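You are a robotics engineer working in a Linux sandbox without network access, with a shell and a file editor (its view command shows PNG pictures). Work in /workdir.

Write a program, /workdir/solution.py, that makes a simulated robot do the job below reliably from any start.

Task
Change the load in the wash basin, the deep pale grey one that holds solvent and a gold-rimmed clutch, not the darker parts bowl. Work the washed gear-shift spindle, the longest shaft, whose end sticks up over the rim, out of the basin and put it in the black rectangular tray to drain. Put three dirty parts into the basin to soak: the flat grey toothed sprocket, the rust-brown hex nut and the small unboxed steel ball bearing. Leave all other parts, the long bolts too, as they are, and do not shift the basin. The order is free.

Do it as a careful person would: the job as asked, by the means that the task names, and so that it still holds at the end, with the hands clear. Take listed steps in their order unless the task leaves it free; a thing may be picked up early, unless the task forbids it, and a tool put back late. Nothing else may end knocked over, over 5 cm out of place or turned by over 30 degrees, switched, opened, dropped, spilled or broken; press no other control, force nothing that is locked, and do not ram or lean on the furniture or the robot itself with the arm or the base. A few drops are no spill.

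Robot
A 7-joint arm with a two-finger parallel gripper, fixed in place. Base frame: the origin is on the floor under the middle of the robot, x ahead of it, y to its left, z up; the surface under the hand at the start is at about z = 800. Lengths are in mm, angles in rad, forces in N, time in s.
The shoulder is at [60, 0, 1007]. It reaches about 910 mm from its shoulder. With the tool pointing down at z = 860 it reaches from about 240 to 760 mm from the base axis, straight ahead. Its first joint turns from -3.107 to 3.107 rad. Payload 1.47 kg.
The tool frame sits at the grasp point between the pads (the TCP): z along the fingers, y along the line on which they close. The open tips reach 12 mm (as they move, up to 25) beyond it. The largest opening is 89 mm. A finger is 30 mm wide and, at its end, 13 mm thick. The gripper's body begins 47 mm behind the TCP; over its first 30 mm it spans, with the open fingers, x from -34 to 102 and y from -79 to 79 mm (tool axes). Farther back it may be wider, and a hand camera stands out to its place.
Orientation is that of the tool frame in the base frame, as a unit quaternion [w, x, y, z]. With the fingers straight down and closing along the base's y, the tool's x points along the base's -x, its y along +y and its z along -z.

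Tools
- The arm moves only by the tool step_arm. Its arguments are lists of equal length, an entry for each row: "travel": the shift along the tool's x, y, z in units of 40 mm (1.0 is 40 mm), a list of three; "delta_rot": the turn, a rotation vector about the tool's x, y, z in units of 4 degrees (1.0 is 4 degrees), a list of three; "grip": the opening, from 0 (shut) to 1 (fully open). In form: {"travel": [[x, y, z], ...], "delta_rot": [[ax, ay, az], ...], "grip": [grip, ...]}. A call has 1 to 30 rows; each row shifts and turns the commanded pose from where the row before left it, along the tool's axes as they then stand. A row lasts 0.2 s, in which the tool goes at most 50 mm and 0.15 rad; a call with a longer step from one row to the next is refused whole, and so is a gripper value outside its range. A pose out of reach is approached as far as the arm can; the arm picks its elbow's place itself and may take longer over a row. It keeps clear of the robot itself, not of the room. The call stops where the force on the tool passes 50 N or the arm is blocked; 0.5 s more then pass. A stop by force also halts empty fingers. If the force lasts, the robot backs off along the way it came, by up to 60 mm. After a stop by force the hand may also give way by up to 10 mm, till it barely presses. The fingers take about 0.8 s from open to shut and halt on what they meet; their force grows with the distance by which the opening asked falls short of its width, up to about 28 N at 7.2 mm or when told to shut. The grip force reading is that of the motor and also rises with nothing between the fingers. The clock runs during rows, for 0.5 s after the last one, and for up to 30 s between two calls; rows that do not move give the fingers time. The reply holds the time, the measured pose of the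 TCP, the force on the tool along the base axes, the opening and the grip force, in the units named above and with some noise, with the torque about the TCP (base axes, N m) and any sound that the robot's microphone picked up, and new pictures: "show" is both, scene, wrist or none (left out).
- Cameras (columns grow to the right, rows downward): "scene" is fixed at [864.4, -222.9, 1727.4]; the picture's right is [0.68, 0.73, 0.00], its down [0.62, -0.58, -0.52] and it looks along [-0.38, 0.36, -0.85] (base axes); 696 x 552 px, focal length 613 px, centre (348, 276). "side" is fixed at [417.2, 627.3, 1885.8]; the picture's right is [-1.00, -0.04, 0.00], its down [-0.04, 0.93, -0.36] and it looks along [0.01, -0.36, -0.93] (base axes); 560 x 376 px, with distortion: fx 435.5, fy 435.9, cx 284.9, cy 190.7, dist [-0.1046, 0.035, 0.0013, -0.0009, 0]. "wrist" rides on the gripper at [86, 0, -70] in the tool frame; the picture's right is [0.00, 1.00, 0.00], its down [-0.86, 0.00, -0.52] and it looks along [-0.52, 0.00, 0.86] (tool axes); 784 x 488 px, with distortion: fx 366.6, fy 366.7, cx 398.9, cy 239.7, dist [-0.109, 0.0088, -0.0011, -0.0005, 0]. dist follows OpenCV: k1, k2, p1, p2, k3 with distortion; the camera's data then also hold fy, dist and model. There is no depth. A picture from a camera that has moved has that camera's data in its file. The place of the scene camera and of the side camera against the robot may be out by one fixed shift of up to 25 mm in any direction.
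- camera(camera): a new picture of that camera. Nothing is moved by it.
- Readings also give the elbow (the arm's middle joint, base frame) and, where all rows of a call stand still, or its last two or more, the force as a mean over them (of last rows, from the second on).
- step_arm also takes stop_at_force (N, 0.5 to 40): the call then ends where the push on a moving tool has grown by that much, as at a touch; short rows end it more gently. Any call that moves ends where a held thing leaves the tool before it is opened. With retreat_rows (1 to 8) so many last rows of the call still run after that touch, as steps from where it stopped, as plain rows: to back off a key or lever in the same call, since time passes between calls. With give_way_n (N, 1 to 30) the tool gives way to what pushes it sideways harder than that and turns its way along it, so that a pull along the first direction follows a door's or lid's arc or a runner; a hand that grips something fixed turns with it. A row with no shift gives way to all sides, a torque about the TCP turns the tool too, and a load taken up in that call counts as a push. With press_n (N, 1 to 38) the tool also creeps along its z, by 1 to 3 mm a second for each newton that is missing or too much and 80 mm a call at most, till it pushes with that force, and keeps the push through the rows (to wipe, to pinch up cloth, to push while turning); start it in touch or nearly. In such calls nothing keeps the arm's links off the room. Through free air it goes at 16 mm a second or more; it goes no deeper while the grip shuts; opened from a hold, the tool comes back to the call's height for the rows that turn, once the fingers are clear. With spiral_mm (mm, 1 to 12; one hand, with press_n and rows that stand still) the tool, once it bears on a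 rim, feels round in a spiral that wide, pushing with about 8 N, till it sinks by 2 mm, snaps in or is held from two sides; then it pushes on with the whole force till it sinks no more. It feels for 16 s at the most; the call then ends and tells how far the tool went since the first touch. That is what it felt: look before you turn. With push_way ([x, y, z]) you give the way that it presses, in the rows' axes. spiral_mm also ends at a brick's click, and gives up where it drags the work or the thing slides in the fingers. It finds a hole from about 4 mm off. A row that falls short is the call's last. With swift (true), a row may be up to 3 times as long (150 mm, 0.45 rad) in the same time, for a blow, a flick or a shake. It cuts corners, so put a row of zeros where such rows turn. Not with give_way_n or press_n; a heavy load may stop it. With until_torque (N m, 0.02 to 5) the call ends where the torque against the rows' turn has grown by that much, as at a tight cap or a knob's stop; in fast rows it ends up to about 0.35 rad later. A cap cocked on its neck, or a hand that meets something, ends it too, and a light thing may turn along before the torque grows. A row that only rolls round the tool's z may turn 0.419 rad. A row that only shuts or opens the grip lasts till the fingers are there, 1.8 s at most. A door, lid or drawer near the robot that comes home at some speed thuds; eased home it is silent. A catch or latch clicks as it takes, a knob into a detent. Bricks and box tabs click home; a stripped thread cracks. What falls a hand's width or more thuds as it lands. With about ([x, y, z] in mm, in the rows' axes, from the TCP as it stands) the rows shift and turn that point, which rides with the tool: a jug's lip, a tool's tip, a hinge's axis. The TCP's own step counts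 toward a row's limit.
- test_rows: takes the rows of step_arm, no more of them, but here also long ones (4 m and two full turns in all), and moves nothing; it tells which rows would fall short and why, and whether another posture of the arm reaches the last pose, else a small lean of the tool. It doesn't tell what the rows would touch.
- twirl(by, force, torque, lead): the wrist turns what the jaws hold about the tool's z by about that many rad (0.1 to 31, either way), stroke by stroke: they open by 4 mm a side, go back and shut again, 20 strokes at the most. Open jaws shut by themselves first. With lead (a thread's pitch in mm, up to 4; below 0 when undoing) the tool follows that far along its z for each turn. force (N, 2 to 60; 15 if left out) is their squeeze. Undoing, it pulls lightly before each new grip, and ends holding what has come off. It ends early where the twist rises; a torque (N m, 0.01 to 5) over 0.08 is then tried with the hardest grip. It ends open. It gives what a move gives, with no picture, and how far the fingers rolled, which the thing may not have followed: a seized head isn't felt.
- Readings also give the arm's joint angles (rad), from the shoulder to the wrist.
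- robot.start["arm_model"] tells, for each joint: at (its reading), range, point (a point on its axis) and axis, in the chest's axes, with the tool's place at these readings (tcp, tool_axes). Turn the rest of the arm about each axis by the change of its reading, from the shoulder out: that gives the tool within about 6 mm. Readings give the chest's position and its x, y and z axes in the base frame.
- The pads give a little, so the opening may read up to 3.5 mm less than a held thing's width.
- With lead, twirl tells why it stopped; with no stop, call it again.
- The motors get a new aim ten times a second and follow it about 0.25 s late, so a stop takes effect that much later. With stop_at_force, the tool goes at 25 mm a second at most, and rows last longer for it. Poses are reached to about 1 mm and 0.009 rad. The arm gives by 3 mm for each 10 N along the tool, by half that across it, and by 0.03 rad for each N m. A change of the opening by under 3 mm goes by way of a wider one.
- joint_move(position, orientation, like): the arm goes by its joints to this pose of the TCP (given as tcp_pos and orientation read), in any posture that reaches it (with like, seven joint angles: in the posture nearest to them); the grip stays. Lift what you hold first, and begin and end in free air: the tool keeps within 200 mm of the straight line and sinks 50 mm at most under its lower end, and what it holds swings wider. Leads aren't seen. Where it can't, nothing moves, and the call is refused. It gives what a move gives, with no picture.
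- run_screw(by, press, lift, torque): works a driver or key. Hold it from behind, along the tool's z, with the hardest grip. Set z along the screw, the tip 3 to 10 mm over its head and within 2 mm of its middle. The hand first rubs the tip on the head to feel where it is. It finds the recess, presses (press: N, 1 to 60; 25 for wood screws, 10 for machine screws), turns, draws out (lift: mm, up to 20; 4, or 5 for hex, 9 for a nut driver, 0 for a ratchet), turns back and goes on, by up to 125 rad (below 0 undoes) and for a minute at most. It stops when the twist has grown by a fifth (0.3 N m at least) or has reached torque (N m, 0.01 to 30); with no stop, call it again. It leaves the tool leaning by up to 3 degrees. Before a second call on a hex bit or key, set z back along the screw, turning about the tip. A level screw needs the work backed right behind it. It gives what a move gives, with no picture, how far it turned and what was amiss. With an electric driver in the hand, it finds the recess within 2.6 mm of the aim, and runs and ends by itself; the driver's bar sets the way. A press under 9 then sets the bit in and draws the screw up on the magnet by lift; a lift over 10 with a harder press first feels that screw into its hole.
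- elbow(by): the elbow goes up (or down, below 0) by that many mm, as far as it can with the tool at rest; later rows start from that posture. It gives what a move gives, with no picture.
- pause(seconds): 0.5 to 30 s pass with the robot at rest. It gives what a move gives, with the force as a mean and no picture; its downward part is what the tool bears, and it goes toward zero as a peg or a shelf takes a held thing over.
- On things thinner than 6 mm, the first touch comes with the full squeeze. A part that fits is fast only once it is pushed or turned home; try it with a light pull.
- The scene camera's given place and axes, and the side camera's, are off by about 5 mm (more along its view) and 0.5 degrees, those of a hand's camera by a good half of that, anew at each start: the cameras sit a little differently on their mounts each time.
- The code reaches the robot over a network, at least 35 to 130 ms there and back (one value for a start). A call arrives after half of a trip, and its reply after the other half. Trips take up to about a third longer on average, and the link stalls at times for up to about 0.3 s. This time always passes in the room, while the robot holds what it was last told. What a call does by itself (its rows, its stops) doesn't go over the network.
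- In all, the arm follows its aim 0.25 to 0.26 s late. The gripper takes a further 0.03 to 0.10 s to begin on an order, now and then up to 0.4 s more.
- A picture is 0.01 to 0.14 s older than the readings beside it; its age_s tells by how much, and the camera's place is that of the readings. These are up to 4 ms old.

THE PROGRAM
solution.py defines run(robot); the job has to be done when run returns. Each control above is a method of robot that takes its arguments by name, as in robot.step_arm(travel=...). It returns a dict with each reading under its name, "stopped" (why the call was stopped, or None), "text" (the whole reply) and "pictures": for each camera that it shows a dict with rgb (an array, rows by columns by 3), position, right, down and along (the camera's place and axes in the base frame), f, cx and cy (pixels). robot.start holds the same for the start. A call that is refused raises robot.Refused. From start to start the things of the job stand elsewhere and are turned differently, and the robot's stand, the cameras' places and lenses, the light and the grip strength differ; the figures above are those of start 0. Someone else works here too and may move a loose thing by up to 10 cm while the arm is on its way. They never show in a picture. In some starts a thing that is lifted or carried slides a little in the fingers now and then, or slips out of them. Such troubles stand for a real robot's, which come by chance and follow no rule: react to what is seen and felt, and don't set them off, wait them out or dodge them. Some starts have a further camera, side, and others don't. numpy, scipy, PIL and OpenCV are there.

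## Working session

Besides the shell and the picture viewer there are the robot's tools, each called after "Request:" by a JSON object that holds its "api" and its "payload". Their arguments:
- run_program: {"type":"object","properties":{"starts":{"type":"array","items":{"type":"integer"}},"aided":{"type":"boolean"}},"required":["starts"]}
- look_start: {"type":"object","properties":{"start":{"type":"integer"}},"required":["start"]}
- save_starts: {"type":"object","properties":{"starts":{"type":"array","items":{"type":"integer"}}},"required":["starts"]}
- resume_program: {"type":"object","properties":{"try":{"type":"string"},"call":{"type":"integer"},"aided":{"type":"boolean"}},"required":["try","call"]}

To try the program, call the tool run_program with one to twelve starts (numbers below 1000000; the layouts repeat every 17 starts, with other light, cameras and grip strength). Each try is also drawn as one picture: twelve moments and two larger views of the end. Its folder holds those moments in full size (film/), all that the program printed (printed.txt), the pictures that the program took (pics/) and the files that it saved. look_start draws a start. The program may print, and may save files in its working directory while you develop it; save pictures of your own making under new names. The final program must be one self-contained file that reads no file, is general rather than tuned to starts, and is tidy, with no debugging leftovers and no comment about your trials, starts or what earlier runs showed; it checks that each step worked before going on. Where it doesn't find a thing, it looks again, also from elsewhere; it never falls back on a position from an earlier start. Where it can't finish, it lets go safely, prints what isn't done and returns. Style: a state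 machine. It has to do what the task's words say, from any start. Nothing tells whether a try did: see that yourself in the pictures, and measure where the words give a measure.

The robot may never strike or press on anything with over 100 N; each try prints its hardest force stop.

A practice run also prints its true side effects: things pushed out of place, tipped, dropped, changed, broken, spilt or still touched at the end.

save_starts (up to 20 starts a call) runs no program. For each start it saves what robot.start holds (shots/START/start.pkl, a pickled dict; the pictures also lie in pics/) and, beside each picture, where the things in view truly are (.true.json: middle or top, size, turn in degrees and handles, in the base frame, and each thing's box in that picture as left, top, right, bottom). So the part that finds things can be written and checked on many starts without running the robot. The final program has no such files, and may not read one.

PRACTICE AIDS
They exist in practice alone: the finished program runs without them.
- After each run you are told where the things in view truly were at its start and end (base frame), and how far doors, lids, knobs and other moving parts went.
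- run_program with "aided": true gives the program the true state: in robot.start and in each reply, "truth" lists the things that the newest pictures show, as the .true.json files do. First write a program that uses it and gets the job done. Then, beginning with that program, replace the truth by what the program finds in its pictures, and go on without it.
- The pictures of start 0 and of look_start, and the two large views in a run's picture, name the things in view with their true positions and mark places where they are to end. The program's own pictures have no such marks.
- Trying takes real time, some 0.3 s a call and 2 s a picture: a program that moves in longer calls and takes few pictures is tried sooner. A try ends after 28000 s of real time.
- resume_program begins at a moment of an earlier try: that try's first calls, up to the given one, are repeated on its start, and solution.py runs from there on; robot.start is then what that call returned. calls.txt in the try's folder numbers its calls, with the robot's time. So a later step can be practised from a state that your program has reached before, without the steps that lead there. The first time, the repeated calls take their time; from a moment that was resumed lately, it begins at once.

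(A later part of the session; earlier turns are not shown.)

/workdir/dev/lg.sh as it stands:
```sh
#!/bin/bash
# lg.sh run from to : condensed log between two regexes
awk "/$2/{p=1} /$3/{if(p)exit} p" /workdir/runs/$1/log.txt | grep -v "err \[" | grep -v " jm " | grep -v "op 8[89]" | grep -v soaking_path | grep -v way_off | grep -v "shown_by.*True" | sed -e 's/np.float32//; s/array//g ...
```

Request:
{"api": "run_program", "payload": {"starts": [34,35,36,37,38,39,40,41,42,43,44,45]}}

```text
start 34: the simulator could not run this start; take another

start 35: the simulator could not run this start; take another

start 36: the simulator could not run this start; take another

start 37: the program ran to its end; ended at 570 s after 179 calls; force stops 0; side effects: none; picture: runs/016_start37/film.png
truly, at the start (base frame, mm): gear-shift spindle middle [842.0, 205.0, 847.0], turned 50.0 degrees; drain tray middle [492.0, 350.0, 833.0], turned 180.0 degrees; front sprocket middle [451.0, 304.0, 812.0], turned -178.0 degrees; wash basin middle [804.0, 206.0, 846.0], turned 90.0 degrees; rusty nut middle [444.0, 220.0, 814.0], turned -178.0 degrees; worn ball bearing middle [221.0, 54.0, 804.0], turned 19.0 degrees; rubber mallet middle [260.0, 370.0, 829.0], turned 94.0 degrees; long flange bolt middle [417.0, 384.0, 811.0], turned -110.0 degrees; long flange bolt middle [433.0, 461.0, 812.0], turned -92.0 degrees; caliper slider middle [361.0, 571.0, 803.0], slid to -0.0 (shut 0.0, open 150.0); vernier caliper middle [370.0, 649.0, 803.0], turned 90.0 degrees
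truly, at the end (base frame, mm): gear-shift spindle middle [529.0, 366.0, 817.0], turned -59.0 degrees; drain tray middle [493.0, 351.0, 833.0], turned 180.0 degrees; front sprocket middle [781.0, 166.0, 809.0], turned -109.0 degrees; wash basin middle [804.0, 206.0, 846.0], turned 90.0 degrees; rusty nut middle [731.0, 189.0, 810.0], turned 128.0 degrees; worn ball bearing middle [854.0, 227.0, 813.0], turned 48.0 degrees; sprocket cover middle [468.0, 51.0, 825.0], turned 90.0 degrees; clutch cover middle [510.0, -202.0, 842.0], turned 90.0 degrees; flat screwdriver middle [225.0, -150.0, 815.0], turned 92.0 degrees; kick-start lever middle [647.0, 51.0, 815.0], turned 90.0 degrees; kick-start lever boss middle [634.0, 164.0, 811.0], turned to -0.0 degrees (shut 0.0, open -95.0); long flange bolt middle [502.0, 297.0, 818.0], turned -51.0 degrees
truly, parts that move: caliper slider slides from 0 (shut) to 150 (open) mm: -0 at the start, -0 to -0 on the way, -0 at the end; worn ball bearing inner race turns from 0 (shut) to 360 (open) degrees: 0 at the start, 0 to 0 on the way, 0 at the end; kick-start lever boss turns from 0 (shut) to -95 (open) degrees: -0 at the start, -0 to -0 on the way, -0 at the end; degreaser bottle trigger turns from 0 (shut) to 20 (open) degrees: -0 at the start, -0 to -0 on the way, -0 at the end; bearing box lid turns from 0 (shut) to 150 (open) degrees: -0 at the start, -0 to -0 on the way, -0 at the end

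start 38: the simulator could not run this start; take another

start 39: the program ran to its end; ended at 1146 s after 342 calls; force stops 0; side effects: none; picture: runs/016_start39/film.png
truly, at the start (base frame, mm): gear-shift spindle middle [842.0, 155.0, 847.0], turned 50.0 degrees; drain tray middle [492.0, 300.0, 833.0], turned 180.0 degrees; front sprocket middle [451.0, 254.0, 812.0], turned -178.0 degrees; wash basin middle [804.0, 156.0, 846.0], turned 90.0 degrees; rusty nut middle [444.0, 170.0, 814.0], turned -178.0 degrees; worn ball bearing middle [309.0, 49.0, 804.0], turned 173.0 degrees; long flange bolt middle [417.0, 334.0, 811.0], turned -110.0 degrees; long flange bolt middle [502.0, 246.0, 816.0], turned -51.0 degrees; long flange bolt middle [433.0, 411.0, 812.0], turned -92.0 degrees; rubber mallet middle [260.0, 320.0, 829.0], turned 94.0 degrees; long flange bolt middle [562.0, 347.0, 820.0], turned -156.0 degrees; worn ball bearing inner race middle [309.0, 49.0, 804.0], turned to 0.0 degrees (shut 0.0, open 360.0)
truly, at the end (base frame, mm): gear-shift spindle middle [526.0, 329.0, 817.0], turned 111.0 degrees; drain tray middle [493.0, 301.0, 833.0], turned 180.0 degrees; front sprocket middle [783.0, 116.0, 809.0], turned -165.0 degrees; wash basin middle [804.0, 156.0, 846.0], turned 90.0 degrees; rusty nut middle [852.0, 177.0, 810.0], turned 56.0 degrees; worn ball bearing middle [313.0, 128.0, 816.0], turned -165.0 degrees; sprocket cover middle [468.0, 1.0, 825.0], turned 90.0 degrees; worn ball bearing inner race middle [313.0, 128.0, 816.0], turned to 0.0 degrees (shut 0.0, open 360.0); clutch cover middle [510.0, -252.0, 842.0], turned 90.0 degrees; long flange bolt middle [502.0, 247.0, 818.0], turned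 -51.0 degrees; kick-start lever boss middle [634.0, 114.0, 811.0], turned to -0.0 degrees (shut 0.0, open -95.0); kick-start lever middle [647.0, 1.0, 815.0], turned 90.0 degrees; flat screwdriver middle [225.0, -200.0, 815.0], turned 92.0 degrees
truly, parts that move: worn ball bearing inner race turns from 0 (shut) to 360 (open) degrees: 0 at the start, 0 to 0 on the way, 0 at the end; kick-start lever boss turns from 0 (shut) to -95 (open) degrees: -0 at the start, -0 to -0 on the way, -0 at the end; caliper slider slides from 0 (shut) to 150 (open) mm: -0 at the start, -0 to -0 on the way, -0 at the end; degreaser bottle trigger turns from 0 (shut) to 20 (open) degrees: -0 at the start, -0 to -0 on the way, -0 at the end; bearing box lid turns from 0 (shut) to 150 (open) degrees: -0 at the start, -0 to -0 on the way, -0 at the end; bearing box lid turns from 0 (shut) to 150 (open) degrees: -0 at the start, -0 to -0 on the way, -0 at the end; bearing box lid turns from 0 (shut) to 150 (open) degrees: -0 at the start, -0 to -0 on the way, -0 at the end; tester contact finger turns from 0 (shut) to 110 (open) degrees: 110 at the start, 110 to 110 on the way, 110 at the end
Not done: the ball bearing is not in the basin.

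start 40: the program did not end by itself; ended at 153 s after 69 calls; force stops 0; side effects: none; picture: runs/016_start40/film.png
truly, at the start (base frame, mm): gear-shift spindle middle [842.0, 205.0, 847.0], turned 50.0 degrees; drain tray middle [492.0, 350.0, 833.0], turned 180.0 degrees; front sprocket middle [451.0, 303.0, 812.0], turned -178.0 degrees; wash basin middle [804.0, 205.0, 846.0], turned 90.0 degrees; rusty nut middle [445.0, 219.0, 814.0], turned -178.0 degrees; worn ball bearing middle [222.0, 114.0, 804.0], turned 93.0 degrees; rubber mallet middle [260.0, 370.0, 829.0], turned 94.0 degrees; long flange bolt middle [417.0, 384.0, 811.0], turned -110.0 degrees; long flange bolt middle [433.0, 461.0, 812.0], turned -92.0 degrees; caliper slider middle [361.0, 570.0, 803.0], slid to -0.0 (shut 0.0, open 150.0); long flange bolt middle [502.0, 296.0, 816.0], turned -51.0 degrees; long flange bolt middle [562.0, 397.0, 820.0], turned -156.0 degrees; vernier caliper middle [370.0, 649.0, 803.0], turned 90.0 degrees; tester contact finger middle [431.0, 810.0, 973.0], turned to 110.0 degrees (shut 0.0, open 110.0); worn ball bearing inner race middle [222.0, 114.0, 804.0], turned to 0.0 degrees (shut 0.0, open 360.0)
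truly, at the end (base frame, mm): gear-shift spindle middle [523.0, 379.0, 819.0], turned 115.0 degrees; drain tray middle [492.0, 350.0, 833.0], turned 180.0 degrees; front sprocket middle [451.0, 303.0, 812.0], turned -178.0 degrees; wash basin middle [804.0, 205.0, 846.0], turned 90.0 degrees; rusty nut middle [444.0, 219.0, 814.0], turned -178.0 degrees; worn ball bearing middle [222.0, 114.0, 804.0], turned 93.0 degrees; clutch bolt middle [785.0, 228.0, 876.0], turned 136.0 degrees; clutch pack spring middle [789.0, 224.0, 867.0], turned 136.0 degrees; clutch bolt middle [755.0, 224.0, 862.0], turned 136.0 degrees; clutch pack spring middle [759.0, 220.0, 853.0], turned 135.0 degrees; clutch lifter plate middle [772.0, 241.0, 861.0], turned 136.0 degrees; clutch pack middle [778.0, 235.0, 849.0], turned 136.0 degrees; clutch spring middle [840.0, 150.0, 816.0], turned 90.0 degrees; clutch bolt middle [788.0, 258.0, 862.0], turned 136.0 degrees; drive gear middle [801.0, 213.0, 821.0], turned 90.0 degrees; clutch pack spring middle [792.0, 254.0, 853.0], turned 136.0 degrees
truly, parts that move: caliper slider slides from 0 (shut) to 150 (open) mm: -0 at the start, -0 to -0 on the way, -0 at the end; tester contact finger turns from 0 (shut) to 110 (open) degrees: 110 at the start, 110 to 110 on the way, 110 at the end; worn ball bearing inner race turns from 0 (shut) to 360 (open) degrees: 0 at the start, 0 to 0 on the way, 0 at the end; kick-start lever boss turns from 0 (shut) to -95 (open) degrees: -0 at the start, -0 to -0 on the way, -0 at the end; degreaser bottle trigger turns from 0 (shut) to 20 (open) degrees: -0 at the start, -0 to -0 on the way, -0 at the end; bearing box lid turns from 0 (shut) to 150 (open) degrees: -0 at the start, -0 to -0 on the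 way, -0 at the end; bearing box lid turns from 0 (shut) to 150 (open) degrees: -0 at the start, -0 to -0 on the way, -0 at the end; bearing box lid turns from 0 (shut) to 150 (open) degrees: -0 at the start, -0 to -0 on the way, -0 at the end

start 41: the program ran to its end; ended at 589 s after 179 calls; force stops 0; side effects: none; picture: runs/016_start41/film.png
truly, at the start (base frame, mm): gear-shift spindle middle [842.0, 205.0, 847.0], turned 50.0 degrees; drain tray middle [492.0, 350.0, 833.0], turned 180.0 degrees; front sprocket middle [451.0, 304.0, 812.0], turned -178.0 degrees; wash basin middle [804.0, 206.0, 846.0], turned 90.0 degrees; rusty nut middle [444.0, 220.0, 814.0], turned -178.0 degrees; worn ball bearing middle [241.0, 122.0, 804.0], turned 28.0 degrees; rubber mallet middle [260.0, 370.0, 829.0], turned 94.0 degrees; worn ball bearing inner race middle [241.0, 122.0, 804.0], turned to 0.0 degrees (shut 0.0, open 360.0)
truly, at the end (base frame, mm): gear-shift spindle middle [528.0, 381.0, 817.0], turned 113.0 degrees; drain tray middle [493.0, 351.0, 833.0], turned 180.0 degrees; front sprocket middle [781.0, 166.0, 809.0], turned -102.0 degrees; wash basin middle [804.0, 206.0, 846.0], turned 90.0 degrees; rusty nut middle [732.0, 189.0, 810.0], turned 119.0 degrees; worn ball bearing middle [853.0, 226.0, 808.0], turned -92.0 degrees; sprocket cover middle [468.0, 51.0, 825.0], turned 90.0 degrees; clutch cover middle [510.0, -202.0, 842.0], turned 90.0 degrees; flat screwdriver middle [225.0, -150.0, 815.0], turned 92.0 degrees; kick-start lever middle [647.0, 51.0, 815.0], turned 90.0 degrees; kick-start lever boss middle [634.0, 164.0, 811.0], turned to -0.0 degrees (shut 0.0, open -95.0); long flange bolt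 middle [502.0, 297.0, 818.0], turned -51.0 degrees
truly, parts that move: worn ball bearing inner race turns from 0 (shut) to 360 (open) degrees: 0 at the start, 0 to 0 on the way, 0 at the end; kick-start lever boss turns from 0 (shut) to -95 (open) degrees: -0 at the start, -0 to -0 on the way, -0 at the end; degreaser bottle trigger turns from 0 (shut) to 20 (open) degrees: -0 at the start, -0 to -0 on the way, -0 at the end; caliper slider slides from 0 (shut) to 150 (open) mm: -0 at the start, -0 to -0 on the way, -0 at the end; bearing box lid turns from 0 (shut) to 150 (open) degrees: -0 at the start, -0 to -0 on the way, -0 at the end; bearing box lid turns from 0 (shut) to 150 (open) degrees: -0 at the start, -0 to -0 on the way, -0 at the end; bearing box lid turns from 0 (shut) to 150 (open) degrees: -0 at the start, -0 to -0 on the way, -0 at the end

start 42: the program ran to its end; ended at 668 s after 179 calls; force stops 0; side effects: none; picture: runs/016_start42/film.png
truly, at the start (base frame, mm): gear-shift spindle middle [842.0, 255.0, 847.0], turned 50.0 degrees; drain tray middle [492.0, 400.0, 833.0], turned 180.0 degrees; front sprocket middle [451.0, 354.0, 812.0], turned -178.0 degrees; wash basin middle [804.0, 256.0, 846.0], turned 90.0 degrees; rusty nut middle [444.0, 270.0, 814.0], turned -178.0 degrees; worn ball bearing middle [316.0, 59.0, 804.0], turned 58.0 degrees; long flange bolt middle [502.0, 346.0, 816.0], turned -51.0 degrees; sprocket cover middle [468.0, 101.0, 825.0], turned 90.0 degrees; kick-start lever boss middle [634.0, 214.0, 811.0], turned to -0.0 degrees (shut 0.0, open -95.0); long flange bolt middle [417.0, 434.0, 811.0], turned -110.0 degrees; long flange bolt middle [562.0, 447.0, 820.0],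 turned -156.0 degrees; clutch bolt middle [755.0, 275.0, 862.0], turned 136.0 degrees; clutch pack spring middle [759.0, 270.0, 853.0], turned 135.0 degrees; clutch bolt middle [785.0, 278.0, 876.0], turned 136.0 degrees; long flange bolt middle [433.0, 511.0, 812.0], turned -92.0 degrees; clutch bolt middle [758.0, 305.0, 848.0], turned 136.0 degrees
truly, at the end (base frame, mm): gear-shift spindle middle [527.0, 427.0, 817.0], turned 112.0 degrees; drain tray middle [493.0, 401.0, 833.0], turned 180.0 degrees; front sprocket middle [772.0, 211.0, 809.0], turned -171.0 degrees; wash basin middle [804.0, 256.0, 846.0], turned 90.0 degrees; rusty nut middle [728.0, 244.0, 810.0], turned 98.0 degrees; worn ball bearing middle [857.0, 279.0, 813.0], turned 99.0 degrees; sprocket cover middle [468.0, 101.0, 825.0], turned 90.0 degrees; clutch cover middle [510.0, -152.0, 842.0], turned 90.0 degrees; flat screwdriver middle [225.0, -100.0, 815.0], turned 92.0 degrees; kick-start lever middle [646.0, 101.0, 815.0], turned 90.0 degrees; oil-filter rotor cover middle [695.0, -207.0, 875.0], turned 93.0 degrees; kick-start lever boss middle [634.0, 214.0, 811.0], turned to -0.0 degrees (shut 0.0, open -95.0)
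truly, parts that move: kick-start lever boss turns from 0 (shut) to -95 (open) degrees: -0 at the start, -0 to -0 on the way, -0 at the end; worn ball bearing inner race turns from 0 (shut) to 360 (open) degrees: 0 at the start, 0 to 0 on the way, 0 at the end; degreaser bottle trigger turns from 0 (shut) to 20 (open) degrees: -0 at the start, -0 to -0 on the way, -0 at the end; caliper slider slides from 0 (shut) to 150 (open) mm: -0 at the start, -0 to -0 on the way, -0 at the end; bearing box lid turns from 0 (shut) to 150 (open) degrees: -0 at the start, -0 to -0 on the way, -0 at the end; bearing box lid turns from 0 (shut) to 150 (open) degrees: -0 at the start, -0 to -0 on the way, -0 at the end; bearing box lid turns from 0 (shut) to 150 (open) degrees: -0 at the start, -0 to -0 on the way, -0 at the end

start 43: the program ran to its end; ended at 540 s after 179 calls; force stops 0; side effects: none; picture: runs/016_start43/film.png
truly, at the start (base frame, mm): gear-shift spindle middle [842.0, 255.0, 847.0], turned 50.0 degrees; drain tray middle [492.0, 400.0, 833.0], turned 180.0 degrees; front sprocket middle [451.0, 353.0, 812.0], turned -178.0 degrees; wash basin middle [804.0, 255.0, 846.0], turned 90.0 degrees; rusty nut middle [445.0, 269.0, 814.0], turned -178.0 degrees; worn ball bearing middle [222.0, 79.0, 804.0], turned 70.0 degrees; rubber mallet middle [260.0, 420.0, 829.0], turned 94.0 degrees; long flange bolt middle [417.0, 434.0, 811.0], turned -110.0 degrees; long flange bolt middle [433.0, 511.0, 812.0], turned -92.0 degrees; caliper slider middle [361.0, 620.0, 803.0], slid to -0.0 (shut 0.0, open 150.0); long flange bolt middle [502.0, 346.0, 816.0], turned -51.0 degrees; worn ball bearing inner race middle [222.0, 79.0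, 804.0], turned to 0.0 degrees (shut 0.0, open 360.0)
truly, at the end (base frame, mm): gear-shift spindle middle [525.0, 431.0, 817.0], turned 113.0 degrees; drain tray middle [493.0, 400.0, 833.0], turned 180.0 degrees; front sprocket middle [766.0, 221.0, 809.0], turned -94.0 degrees; wash basin middle [805.0, 255.0, 846.0], turned 90.0 degrees; rusty nut middle [792.0, 180.0, 810.0], turned 166.0 degrees; worn ball bearing middle [852.0, 278.0, 813.0], turned 87.0 degrees; sprocket cover middle [468.0, 100.0, 825.0], turned 90.0 degrees; clutch cover middle [510.0, -152.0, 842.0], turned 90.0 degrees; flat screwdriver middle [225.0, -100.0, 815.0], turned 92.0 degrees; kick-start lever middle [647.0, 101.0, 815.0], turned 90.0 degrees; oil-filter rotor cover middle [695.0, -207.0, 875.0], turned 93.0 degrees; kick-start lever boss middle [634.0, 214.0, 811.0], turned to -0.0 degrees (shut 0.0, open -95.0)
truly, parts that move: caliper slider slides from 0 (shut) to 150 (open) mm: -0 at the start, -0 to -0 on the way, -0 at the end; worn ball bearing inner race turns from 0 (shut) to 360 (open) degrees: 0 at the start, 0 to 0 on the way, 0 at the end; kick-start lever boss turns from 0 (shut) to -95 (open) degrees: -0 at the start, -0 to -0 on the way, -0 at the end; degreaser bottle trigger turns from 0 (shut) to 20 (open) degrees: -0 at the start, -0 to -0 on the way, -0 at the end; bearing box lid turns from 0 (shut) to 150 (open) degrees: -0 at the start, -0 to -0 on the way, -0 at the end; bearing box lid turns from 0 (shut) to 150 (open) degrees: -0 at the start, -0 to -0 on the way, -0 at the end; bearing box lid turns from 0 (shut) to 150 (open) degrees: -0 at the start, -0 to -0 on the way, -0 at the end

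start 44: the program ran to its end; ended at 549 s after 179 calls; force stops 0; side effects: none; picture: runs/016_start44/film.png
truly, at the start (base frame, mm): gear-shift spindle middle [842.0, 205.0, 847.0], turned 50.0 degrees; drain tray middle [492.0, 350.0, 833.0], turned 180.0 degrees; front sprocket middle [451.0, 304.0, 812.0], turned -178.0 degrees; wash basin middle [804.0, 206.0, 846.0], turned 90.0 degrees; rusty nut middle [444.0, 220.0, 814.0], turned -178.0 degrees; worn ball bearing middle [292.0, 154.0, 804.0], turned -40.0 degrees; clutch cover middle [510.0, -202.0, 842.0], turned 90.0 degrees; sprocket cover middle [468.0, 51.0, 825.0], turned 90.0 degrees; flat screwdriver middle [225.0, -150.0, 815.0], turned 92.0 degrees; worn ball bearing inner race middle [292.0, 154.0, 804.0], turned to 0.0 degrees (shut 0.0, open 360.0); kick-start lever middle [647.0, 51.0, 815.0], turned 90.0 degrees; oil-filter rotor cover middle [695.0, -257.0, 875.0], turned 93.0 degrees; oil pump middle [708.0, -179.0, 822.0], turned 40.0 degrees
truly, at the end (base frame, mm): gear-shift spindle middle [523.0, 378.0, 817.0], turned 114.0 degrees; drain tray middle [493.0, 351.0, 833.0], turned 180.0 degrees; front sprocket middle [775.0, 158.0, 809.0], turned -113.0 degrees; wash basin middle [804.0, 206.0, 846.0], turned 90.0 degrees; rusty nut middle [731.0, 193.0, 810.0], turned 125.0 degrees; worn ball bearing middle [848.0, 229.0, 808.0], turned -33.0 degrees; sprocket cover middle [468.0, 51.0, 825.0], turned 90.0 degrees; clutch cover middle [510.0, -202.0, 842.0], turned 90.0 degrees; flat screwdriver middle [225.0, -150.0, 815.0], turned 92.0 degrees; kick-start lever middle [647.0, 51.0, 815.0], turned 90.0 degrees; kick-start lever boss middle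 [634.0, 164.0, 811.0], turned to -0.0 degrees (shut 0.0, open -95.0); long flange bolt middle [502.0, 297.0, 818.0], turned -51.0 degrees
truly, parts that move: worn ball bearing inner race turns from 0 (shut) to 360 (open) degrees: 0 at the start, 0 to 0 on the way, 0 at the end; kick-start lever boss turns from 0 (shut) to -95 (open) degrees: -0 at the start, -0 to -0 on the way, -0 at the end; degreaser bottle trigger turns from 0 (shut) to 20 (open) degrees: -0 at the start, -0 to -0 on the way, -0 at the end; caliper slider slides from 0 (shut) to 150 (open) mm: -0 at the start, -0 to -0 on the way, -0 at the end; bearing box lid turns from 0 (shut) to 150 (open) degrees: -0 at the start, -0 to -0 on the way, -0 at the end; bearing box lid turns from 0 (shut) to 150 (open) degrees: -0 at the start, -0 to -0 on the way, -0 at the end; bearing box lid turns from 0 (shut) to 150 (open) degrees: -0 at the start, -0 to -0 on the way, -0 at the end

start 45: the simulator could not run this start; take another
```

```bash
cd /workdir/dev; df -h /workdir /tmp | cat; free -m; du -sh ../runs; ls -d ../runs/016*; ls ../runs/016_start40 | head -50; tail -n 12 ../runs/016_start40/log.txt | cut -c1-220; cat ../runs/016_start40/printed.txt; tail -n 3 ../runs/016_start40/calls.txt | cut -c1-200; python sumy.py 016
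```

```text
Filesystem      Size  Used Avail Use% Mounted on
/dev/vda        252G  8.1G   74G  10% /
/dev/vda        252G  8.1G   74G  10% /
               total        used        free      shared  buff/cache   available
Mem:            3987         405        3231          13         613        3582
Swap:              0           0           0
5.9G	../runs
../runs/016_start34
../runs/016_start35
../runs/016_start36
../runs/016_start37
../runs/016_start38
../runs/016_start39
../runs/016_start40
../runs/016_start41
../runs/016_start42
../runs/016_start43
../runs/016_start44
../runs/016_start45
000_wrist.pkl
001_wrist.pkl
002_wrist.pkl
003_wrist.pkl
004_wrist.pkl
005_wrist.pkl
006_wrist.pkl
007_wrist.pkl
008_wrist.pkl
009_wrist.pkl
010_wrist.pkl
011_wrist.pkl
012_wrist.pkl
013_wrist.pkl
014_wrist.pkl
015_wrist.pkl
016_wrist.pkl
017_wrist.pkl
018_wrist.pkl
019_wrist.pkl
calls.txt
film
film.png
log.txt
pics
printed.txt
solution.py
      pic 17
      . 64 step6 148.6 [717.1, 170.5, 1003.6] F [0.0, -0.2, 0.0] op 88.4 j3 -0.072 
      . 65 jm 149.5 [716.2, 170.7, 1003.6] F [0.2, 0.2, 0.2] op 88.4 j3 0.0 
          err [ 0.22  0.01 -0.3 ] [0.253, 0.318, 0.0, 1.772, 0.016, 0.459, -0.028]
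      pic 18
      . 67 step6 151.5 [770.1, 102.3, 1001.0] F [-1.0, 0.4, -0.3] op 88.4 j3 0.01 
      . 68 jm 152.4 [770.1, 102.4, 1000.3] F [-0.6, 0.0, 0.5] op 88.4 j3 0.01 
          err [ 0.31 -0.15  0.01] [0.12, 0.543, 0.01, 1.361, 0.082, 0.808, -0.185]
      pic 19
    refit [1.2] [802.23 204.88 800.  ] [802.17 204.95 800.  ] 0.55
    find_clutch [0.8] Clutch(centre=array([770.61, 239.74, 858.88]), axis=array([-0.42,  0.38,  0.82])) 
CHOOSE 152.4 sprocket
67 151.5 s step_arm
68 152.4 s joint_move
69 152.5 s camera
016_start34 SURVEY G:spin f G:spr
016_start35 SURVEY G:spin touch@LIFT_SP
016_start36 SURVEY G:spin
016_start37 SURVEY G:spin f G:spr h63 f G:bal h39 f G:hex h64
016_start38 SURVEY G:spin
016_start39 SURVEY G:spin f G:spr h60 f G:bal h75 f f G:bal h68 f SEARCH_PART f SEARCH_PART f SEARCH_PART SURVEY f SEARCH_PART GIVE_UP f G:hex h28
016_start40 SURVEY G:spin
016_start41 SURVEY G:spin f G:spr h62 f G:bal h66 f G:hex h64
016_start42 SURVEY G:spin f G:spr h62 f G:bal h39 f G:hex h61
016_start43 SURVEY G:spin f G:spr h64 f G:bal h40 f G:hex h30
016_start44 SURVEY G:spin f G:spr h62 f G:bal h45 f G:hex h64
016_start45 SURVEY G:spin f G:spr
```

```bash
cd /workdir/runs; for s in 34 35 36 38 45; do echo == $s; ls 016_start$s | tr '\n' ' ' | cut -c1-100; echo; ls 016_start$s | grep -v pkl| tr '\n' ' '; tail -n 3 016_start$s/log.txt | cut -c1-200; done; for s in 34 35 36 37 38 39 40 41 42 43 44 45; do echo $s $(stat -c %y 016_start$s/000_wrist.pkl | cut -c12-19) $(stat -c %y 016_start$s/log.txt | cut -c12-19); done; dmesg 2>/dev/null | tail -20; nproc; ps aux --sort=-rss | head
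```

```text
== 34
000_wrist.pkl 001_wrist.pkl 002_wrist.pkl 003_wrist.pkl 004_wrist.pkl 005_wrist.pkl 006_wrist.pkl 00

log.txt pics printed.txt solution.py     locate_part [2.3] (np.float32(0.7367737), array([450.43, 303.4 , 816.54])) 
GRASP_PART 180.1 sprocket
    part_grasp [0.5] 71.0 [449.12 303.45 824.64] [ 0.07 -0.   -1.  ] [ 0.98 -0.21  0.07] 43.7
== 35
000_wrist.pkl 001_wrist.pkl 002_wrist.pkl 003_wrist.pkl 004_wrist.pkl 005_wrist.pkl 006_wrist.pkl 00

log.txt pics printed.txt solution.py     refit [1.1] [803.4  156.04 800.  ] [804.01 156.52 800.  ] 0.57
    find_clutch [0.7] Clutch(centre=array([771.54, 191.48, 861.07]), axis=array([-0.43,  0.41,  0.8 ])) 
CHOOSE 153.1 sprocket
== 36
000_wrist.pkl 001_wrist.pkl 002_wrist.pkl 003_wrist.pkl 004_wrist.pkl 005_wrist.pkl 006_wrist.pkl 00

log.txt pics printed.txt solution.py     refit [1.2] [803.46 156.04 800.  ] [803.59 155.92 800.  ] 0.58
    find_clutch [0.8] Clutch(centre=array([771.39, 191.03, 861.08]), axis=array([-0.43,  0.41,  0.8 ])) 
CHOOSE 150.7 sprocket
== 38
000_wrist.pkl 001_wrist.pkl 002_wrist.pkl 003_wrist.pkl 004_wrist.pkl 005_wrist.pkl 006_wrist.pkl 00

log.txt pics printed.txt solution.py     refit [1.3] [803.34 255.89 800.  ] [803.29 255.9  800.  ] 0.57
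    find_clutch [0.7] Clutch(centre=array([771.52, 290.67, 859.82]), axis=array([-0.42,  0.39,  0.82])) 
CHOOSE 152.2 sprocket
== 45
000_wrist.pkl 001_wrist.pkl 002_wrist.pkl 003_wrist.pkl 004_wrist.pkl 005_wrist.pkl 006_wrist.pkl 00

log.txt pics printed.txt solution.py     locate_part [16.0] (np.float32(0.70583534), array([500.41, 304.35, 816.45])) 
GRASP_PART 184.0 sprocket
    part_grasp [0.5] 71.0 [499.07 304.28 824.5 ] [ 0.07  0.   -1.  ] [ 0.9  -0.43  0.06] 32.5
34 22:16:19 22:26:28
35 22:16:43 22:22:43
36 22:17:15 22:22:39
37 22:17:06 22:40:35
38 22:17:14 22:22:38
39 22:17:14 22:52:22
40 22:16:49 22:22:11
41 22:16:17 22:38:42
42 22:16:49 22:40:35
43 22:16:49 22:40:04
44 22:16:19 22:39:31
45 22:16:20 22:26:10
2
USER       PID %CPU %MEM    VSZ   RSS TTY      STAT START   TIME COMMAND
root         1  0.7  0.3  68008 13464 ?        S<Ll 16:19   3:06 /process_api --firecracker-init --addr 0.0.0.0:2024 --max-ws-buffer-size 32768 --block-local-connections --log-vsock-port 5002 --control-vsock-port 5001 --listen-vsock-port 2024 --tcp-readiness-only --auth-required
agent    11280  0.0  0.1   7112  4224 ?        R    23:00   0:00 ps aux --sort=-rss
agent      725  0.0  0.0   5916  3356 ?        Ss   16:21   0:00 bash /dev/fd/3
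agent    11162  0.0  0.0   5916  3168 ?        S    23:00   0:00 bash /dev/fd/3
agent    11281  0.0  0.0   7696  3168 ?        S    23:00   0:00 head
agent    11163  4.6  0.0   5656  2876 ?        S    23:00   0:00 bash /dev/fd/3
root         2  0.0  0.0      0     0 ?        S    16:19   0:00 [kthreadd]
```

```bash
cd /workdir/dev; ./lg.sh 016_start39 "CHOOSE.*ball" "GIVE_UP" 200 | head -120
```

```text
CHOOSE 293.5 ball bearing
 part_leads [12.1] [([309.63, 46.84, 813. ]), ([646.5 , 127.14, 813. ]), ([453.83, 251.57, 813. ]), ([484.83, 76.57, 813. ])] 
FIND_PART 293.5 ball bearing
 pic 30 pic 31 locate_part [3.4] ((0.81906396), ([308.23, 48.44, 807.5 ])) 
GRASP_PART 336.4 ball bearing
 part_grasp [0.5] 43.0 [306.98 40.54 823.56] [ 0. 0. -1.] [0.16 0.99 0. ] 43.5
 . 115 step13 358.0 [306.6, 40.0, 923.3] F [0.7, 0.4, -0.2] op 43.1  
 . 116 step7g5 360.8 [306.8, 39.8, 892.9] F [-0.2, -0.3, 0.4] op 43.1  
 pic 32 . 119 step13g3 367.8 [306.7, 39.8, 831.5] F [0.2, -0.7, -0.3] op 43.1  
 . 120 step9g2.5 370.7 [307.0, 40.4, 823.8] F [0.6, 0.8, 0.3] op 43.1  STOP 7: guard
 . 121 step1 372.4 [307.1, 40.5, 824.9] F [-0.7, -0.5, -0.9] op 43.1  
 . 122 step1 374.6 [307.1, 40.5, 824.7] F [-1.0, 0.2, -0.1] op 0.0  
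 . 123 step1 376.8 [306.8, 39.6, 825.3] F [-1.1, 0.5, -0.6] op 42.7  
 . 124 step5 379.3 [305.5, 39.6, 893.3] F [-0.3, -0.9, 0.2] op 42.7  
FIND_PART 379.3 ball bearing
 pic 33 pic 34 locate_part [11.7] ((0.7995151), ([322.1 , 98.36, 807. ])) 
FIND_PART 391.8 ball bearing
 pic 35 pic 36 locate_part [11.7] ((0.79381645), ([321.62, 98.07, 807.5 ])) 
GRASP_PART 424.1 ball bearing
 part_grasp [0.5] 43.0 [317.69 97.34 823.56] [ 0. 0. -1.] [0.98 0.18 0. ] 32.4
 . 137 step5 457.4 [316.9, 96.8, 924.3] F [1.0, 1.0, 0.1] op 42.9  
 . 138 step7g5 460.4 [317.6, 97.5, 892.8] F [0.7, 0.3, -0.2] op 42.9  
 pic 37 . 141 step13g3 467.9 [317.4, 97.9, 831.8] F [0.3, -1.0, -0.3] op 42.9  
 . 142 step9g2.5 470.9 [318.5, 97.4, 823.7] F [0.4, 0.5, 0.7] op 42.9  STOP 8: guard
 . 143 step1 472.6 [317.6, 96.6, 824.8] F [0.2, -1.1, 0.3] op 42.9  
 . 144 step1 474.6 [317.6, 96.7, 824.8] F [0.7, 0.3, -1.1] op 31.1  
CARRY_PART 474.6 ball bearing
 . 145 step6 477.1 [316.5, 96.8, 938.2] F [-0.1, 0.6, 0.0] op 0.1  
FIND_PART 477.1 ball bearing
 pic 38 pic 39 locate_part [11.5] ((0.3570849), ([305.2 , 151.48, 862. ])) 
SEARCH_PART 488.5 ball bearing
 pic 40 pic 41 pic 42 pic 43 part_leads [5.1] [([508.72, 380.24, 813. ])] 
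FIND_PART 532.8 ball bearing
 pic 44 pic 45 pic 46 refit [2.1] [492.63 298.72 809.1 ] [492.92 298.86 809.27] [-0.02 0.05 1. ] 0.66
 pic 47 pic 48 locate_part [10.3] ((0.36416814), ([447.75, 396. , 812.46])) 
SEARCH_PART 570.6 ball bearing
 pic 49 pic 50 pic 51 pic 52 part_leads [5.3] [([508.93, 380.14, 813. ]), ([402.93, 115.14, 813. ])] 
FIND_PART 611.9 ball bearing
 pic 53 pic 54 pic 55 refit [2.3] [492.92 298.86 809.27] [492.78 298.74 809.19] [-0.02 0.05 1. ] 0.66
 pic 56 pic 57 locate_part [13.2] ((0.40292633), ([517.77, 363.18, 819.75])) 
 pic 58 pic 59 locate_part [12.8] ((0.27874166), ([497.85, 103.29, 859.5 ])) 
SEARCH_PART 680.2 ball bearing
SURVEY 680.2 ball bearing
 pic 60 pic 61 pic 62 pic 63 pic 64 pic 65 camera_offset [0.3] [-0.4 -0.27 -3.57] 
FIND_TRAY 737.7 ball bearing
 pic 66 pic 67 pic 68 refit [2.2] [496. 297. 805.] [492.85 298.75 809.28] [-0.02 0.05 1. ] 0.66
FIND_BASIN 768.1 ball bearing
 pic 69 pic 70 pic 71 refit [1.2] [800. 150. 800.] [803.29 154.71 800. ] 0.55
 find_clutch [0.7] Clutch(centre=([771.51, 189.85, 859.01]), axis=([-0.42, 0.39, 0.82])) 
CHOOSE 789.1 ball bearing
 part_leads [11.3] [([552.08, 23.49, 813. ]), ([313.6 , 129.01, 813. ]), ([535.56, 494.3 , 813. ]), ([514.73, 362.94, 813. ])] 
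FIND_PART 789.1 ball bearing
 pic 72 pic 73 locate_part [11.3] ((0.3328058), ([528.05, 42.05, 876.5 ])) 
 pic 74 pic 75 locate_part [12.7] ((0.34263718), ([319.16, 129.92, 825.5 ])) 
 pic 76 pic 77 locate_part [12.9] ((0.34885806), ([465.11, 582.93, 889. ])) 
 pic 78 pic 79 pic 80 refit [2.3] [492.85 298.75 809.28] [492.9 298.78 809.13] [-0.02 0.05 1. ] 0.66
 pic 81 pic 82 locate_part [12.7] ((0.37312365), ([517.41, 365.15, 817.59])) 
SEARCH_PART 927.6 ball bearing
 pic 83 pic 84 pic 85 pic 86 part_leads [5.7] [] 
```

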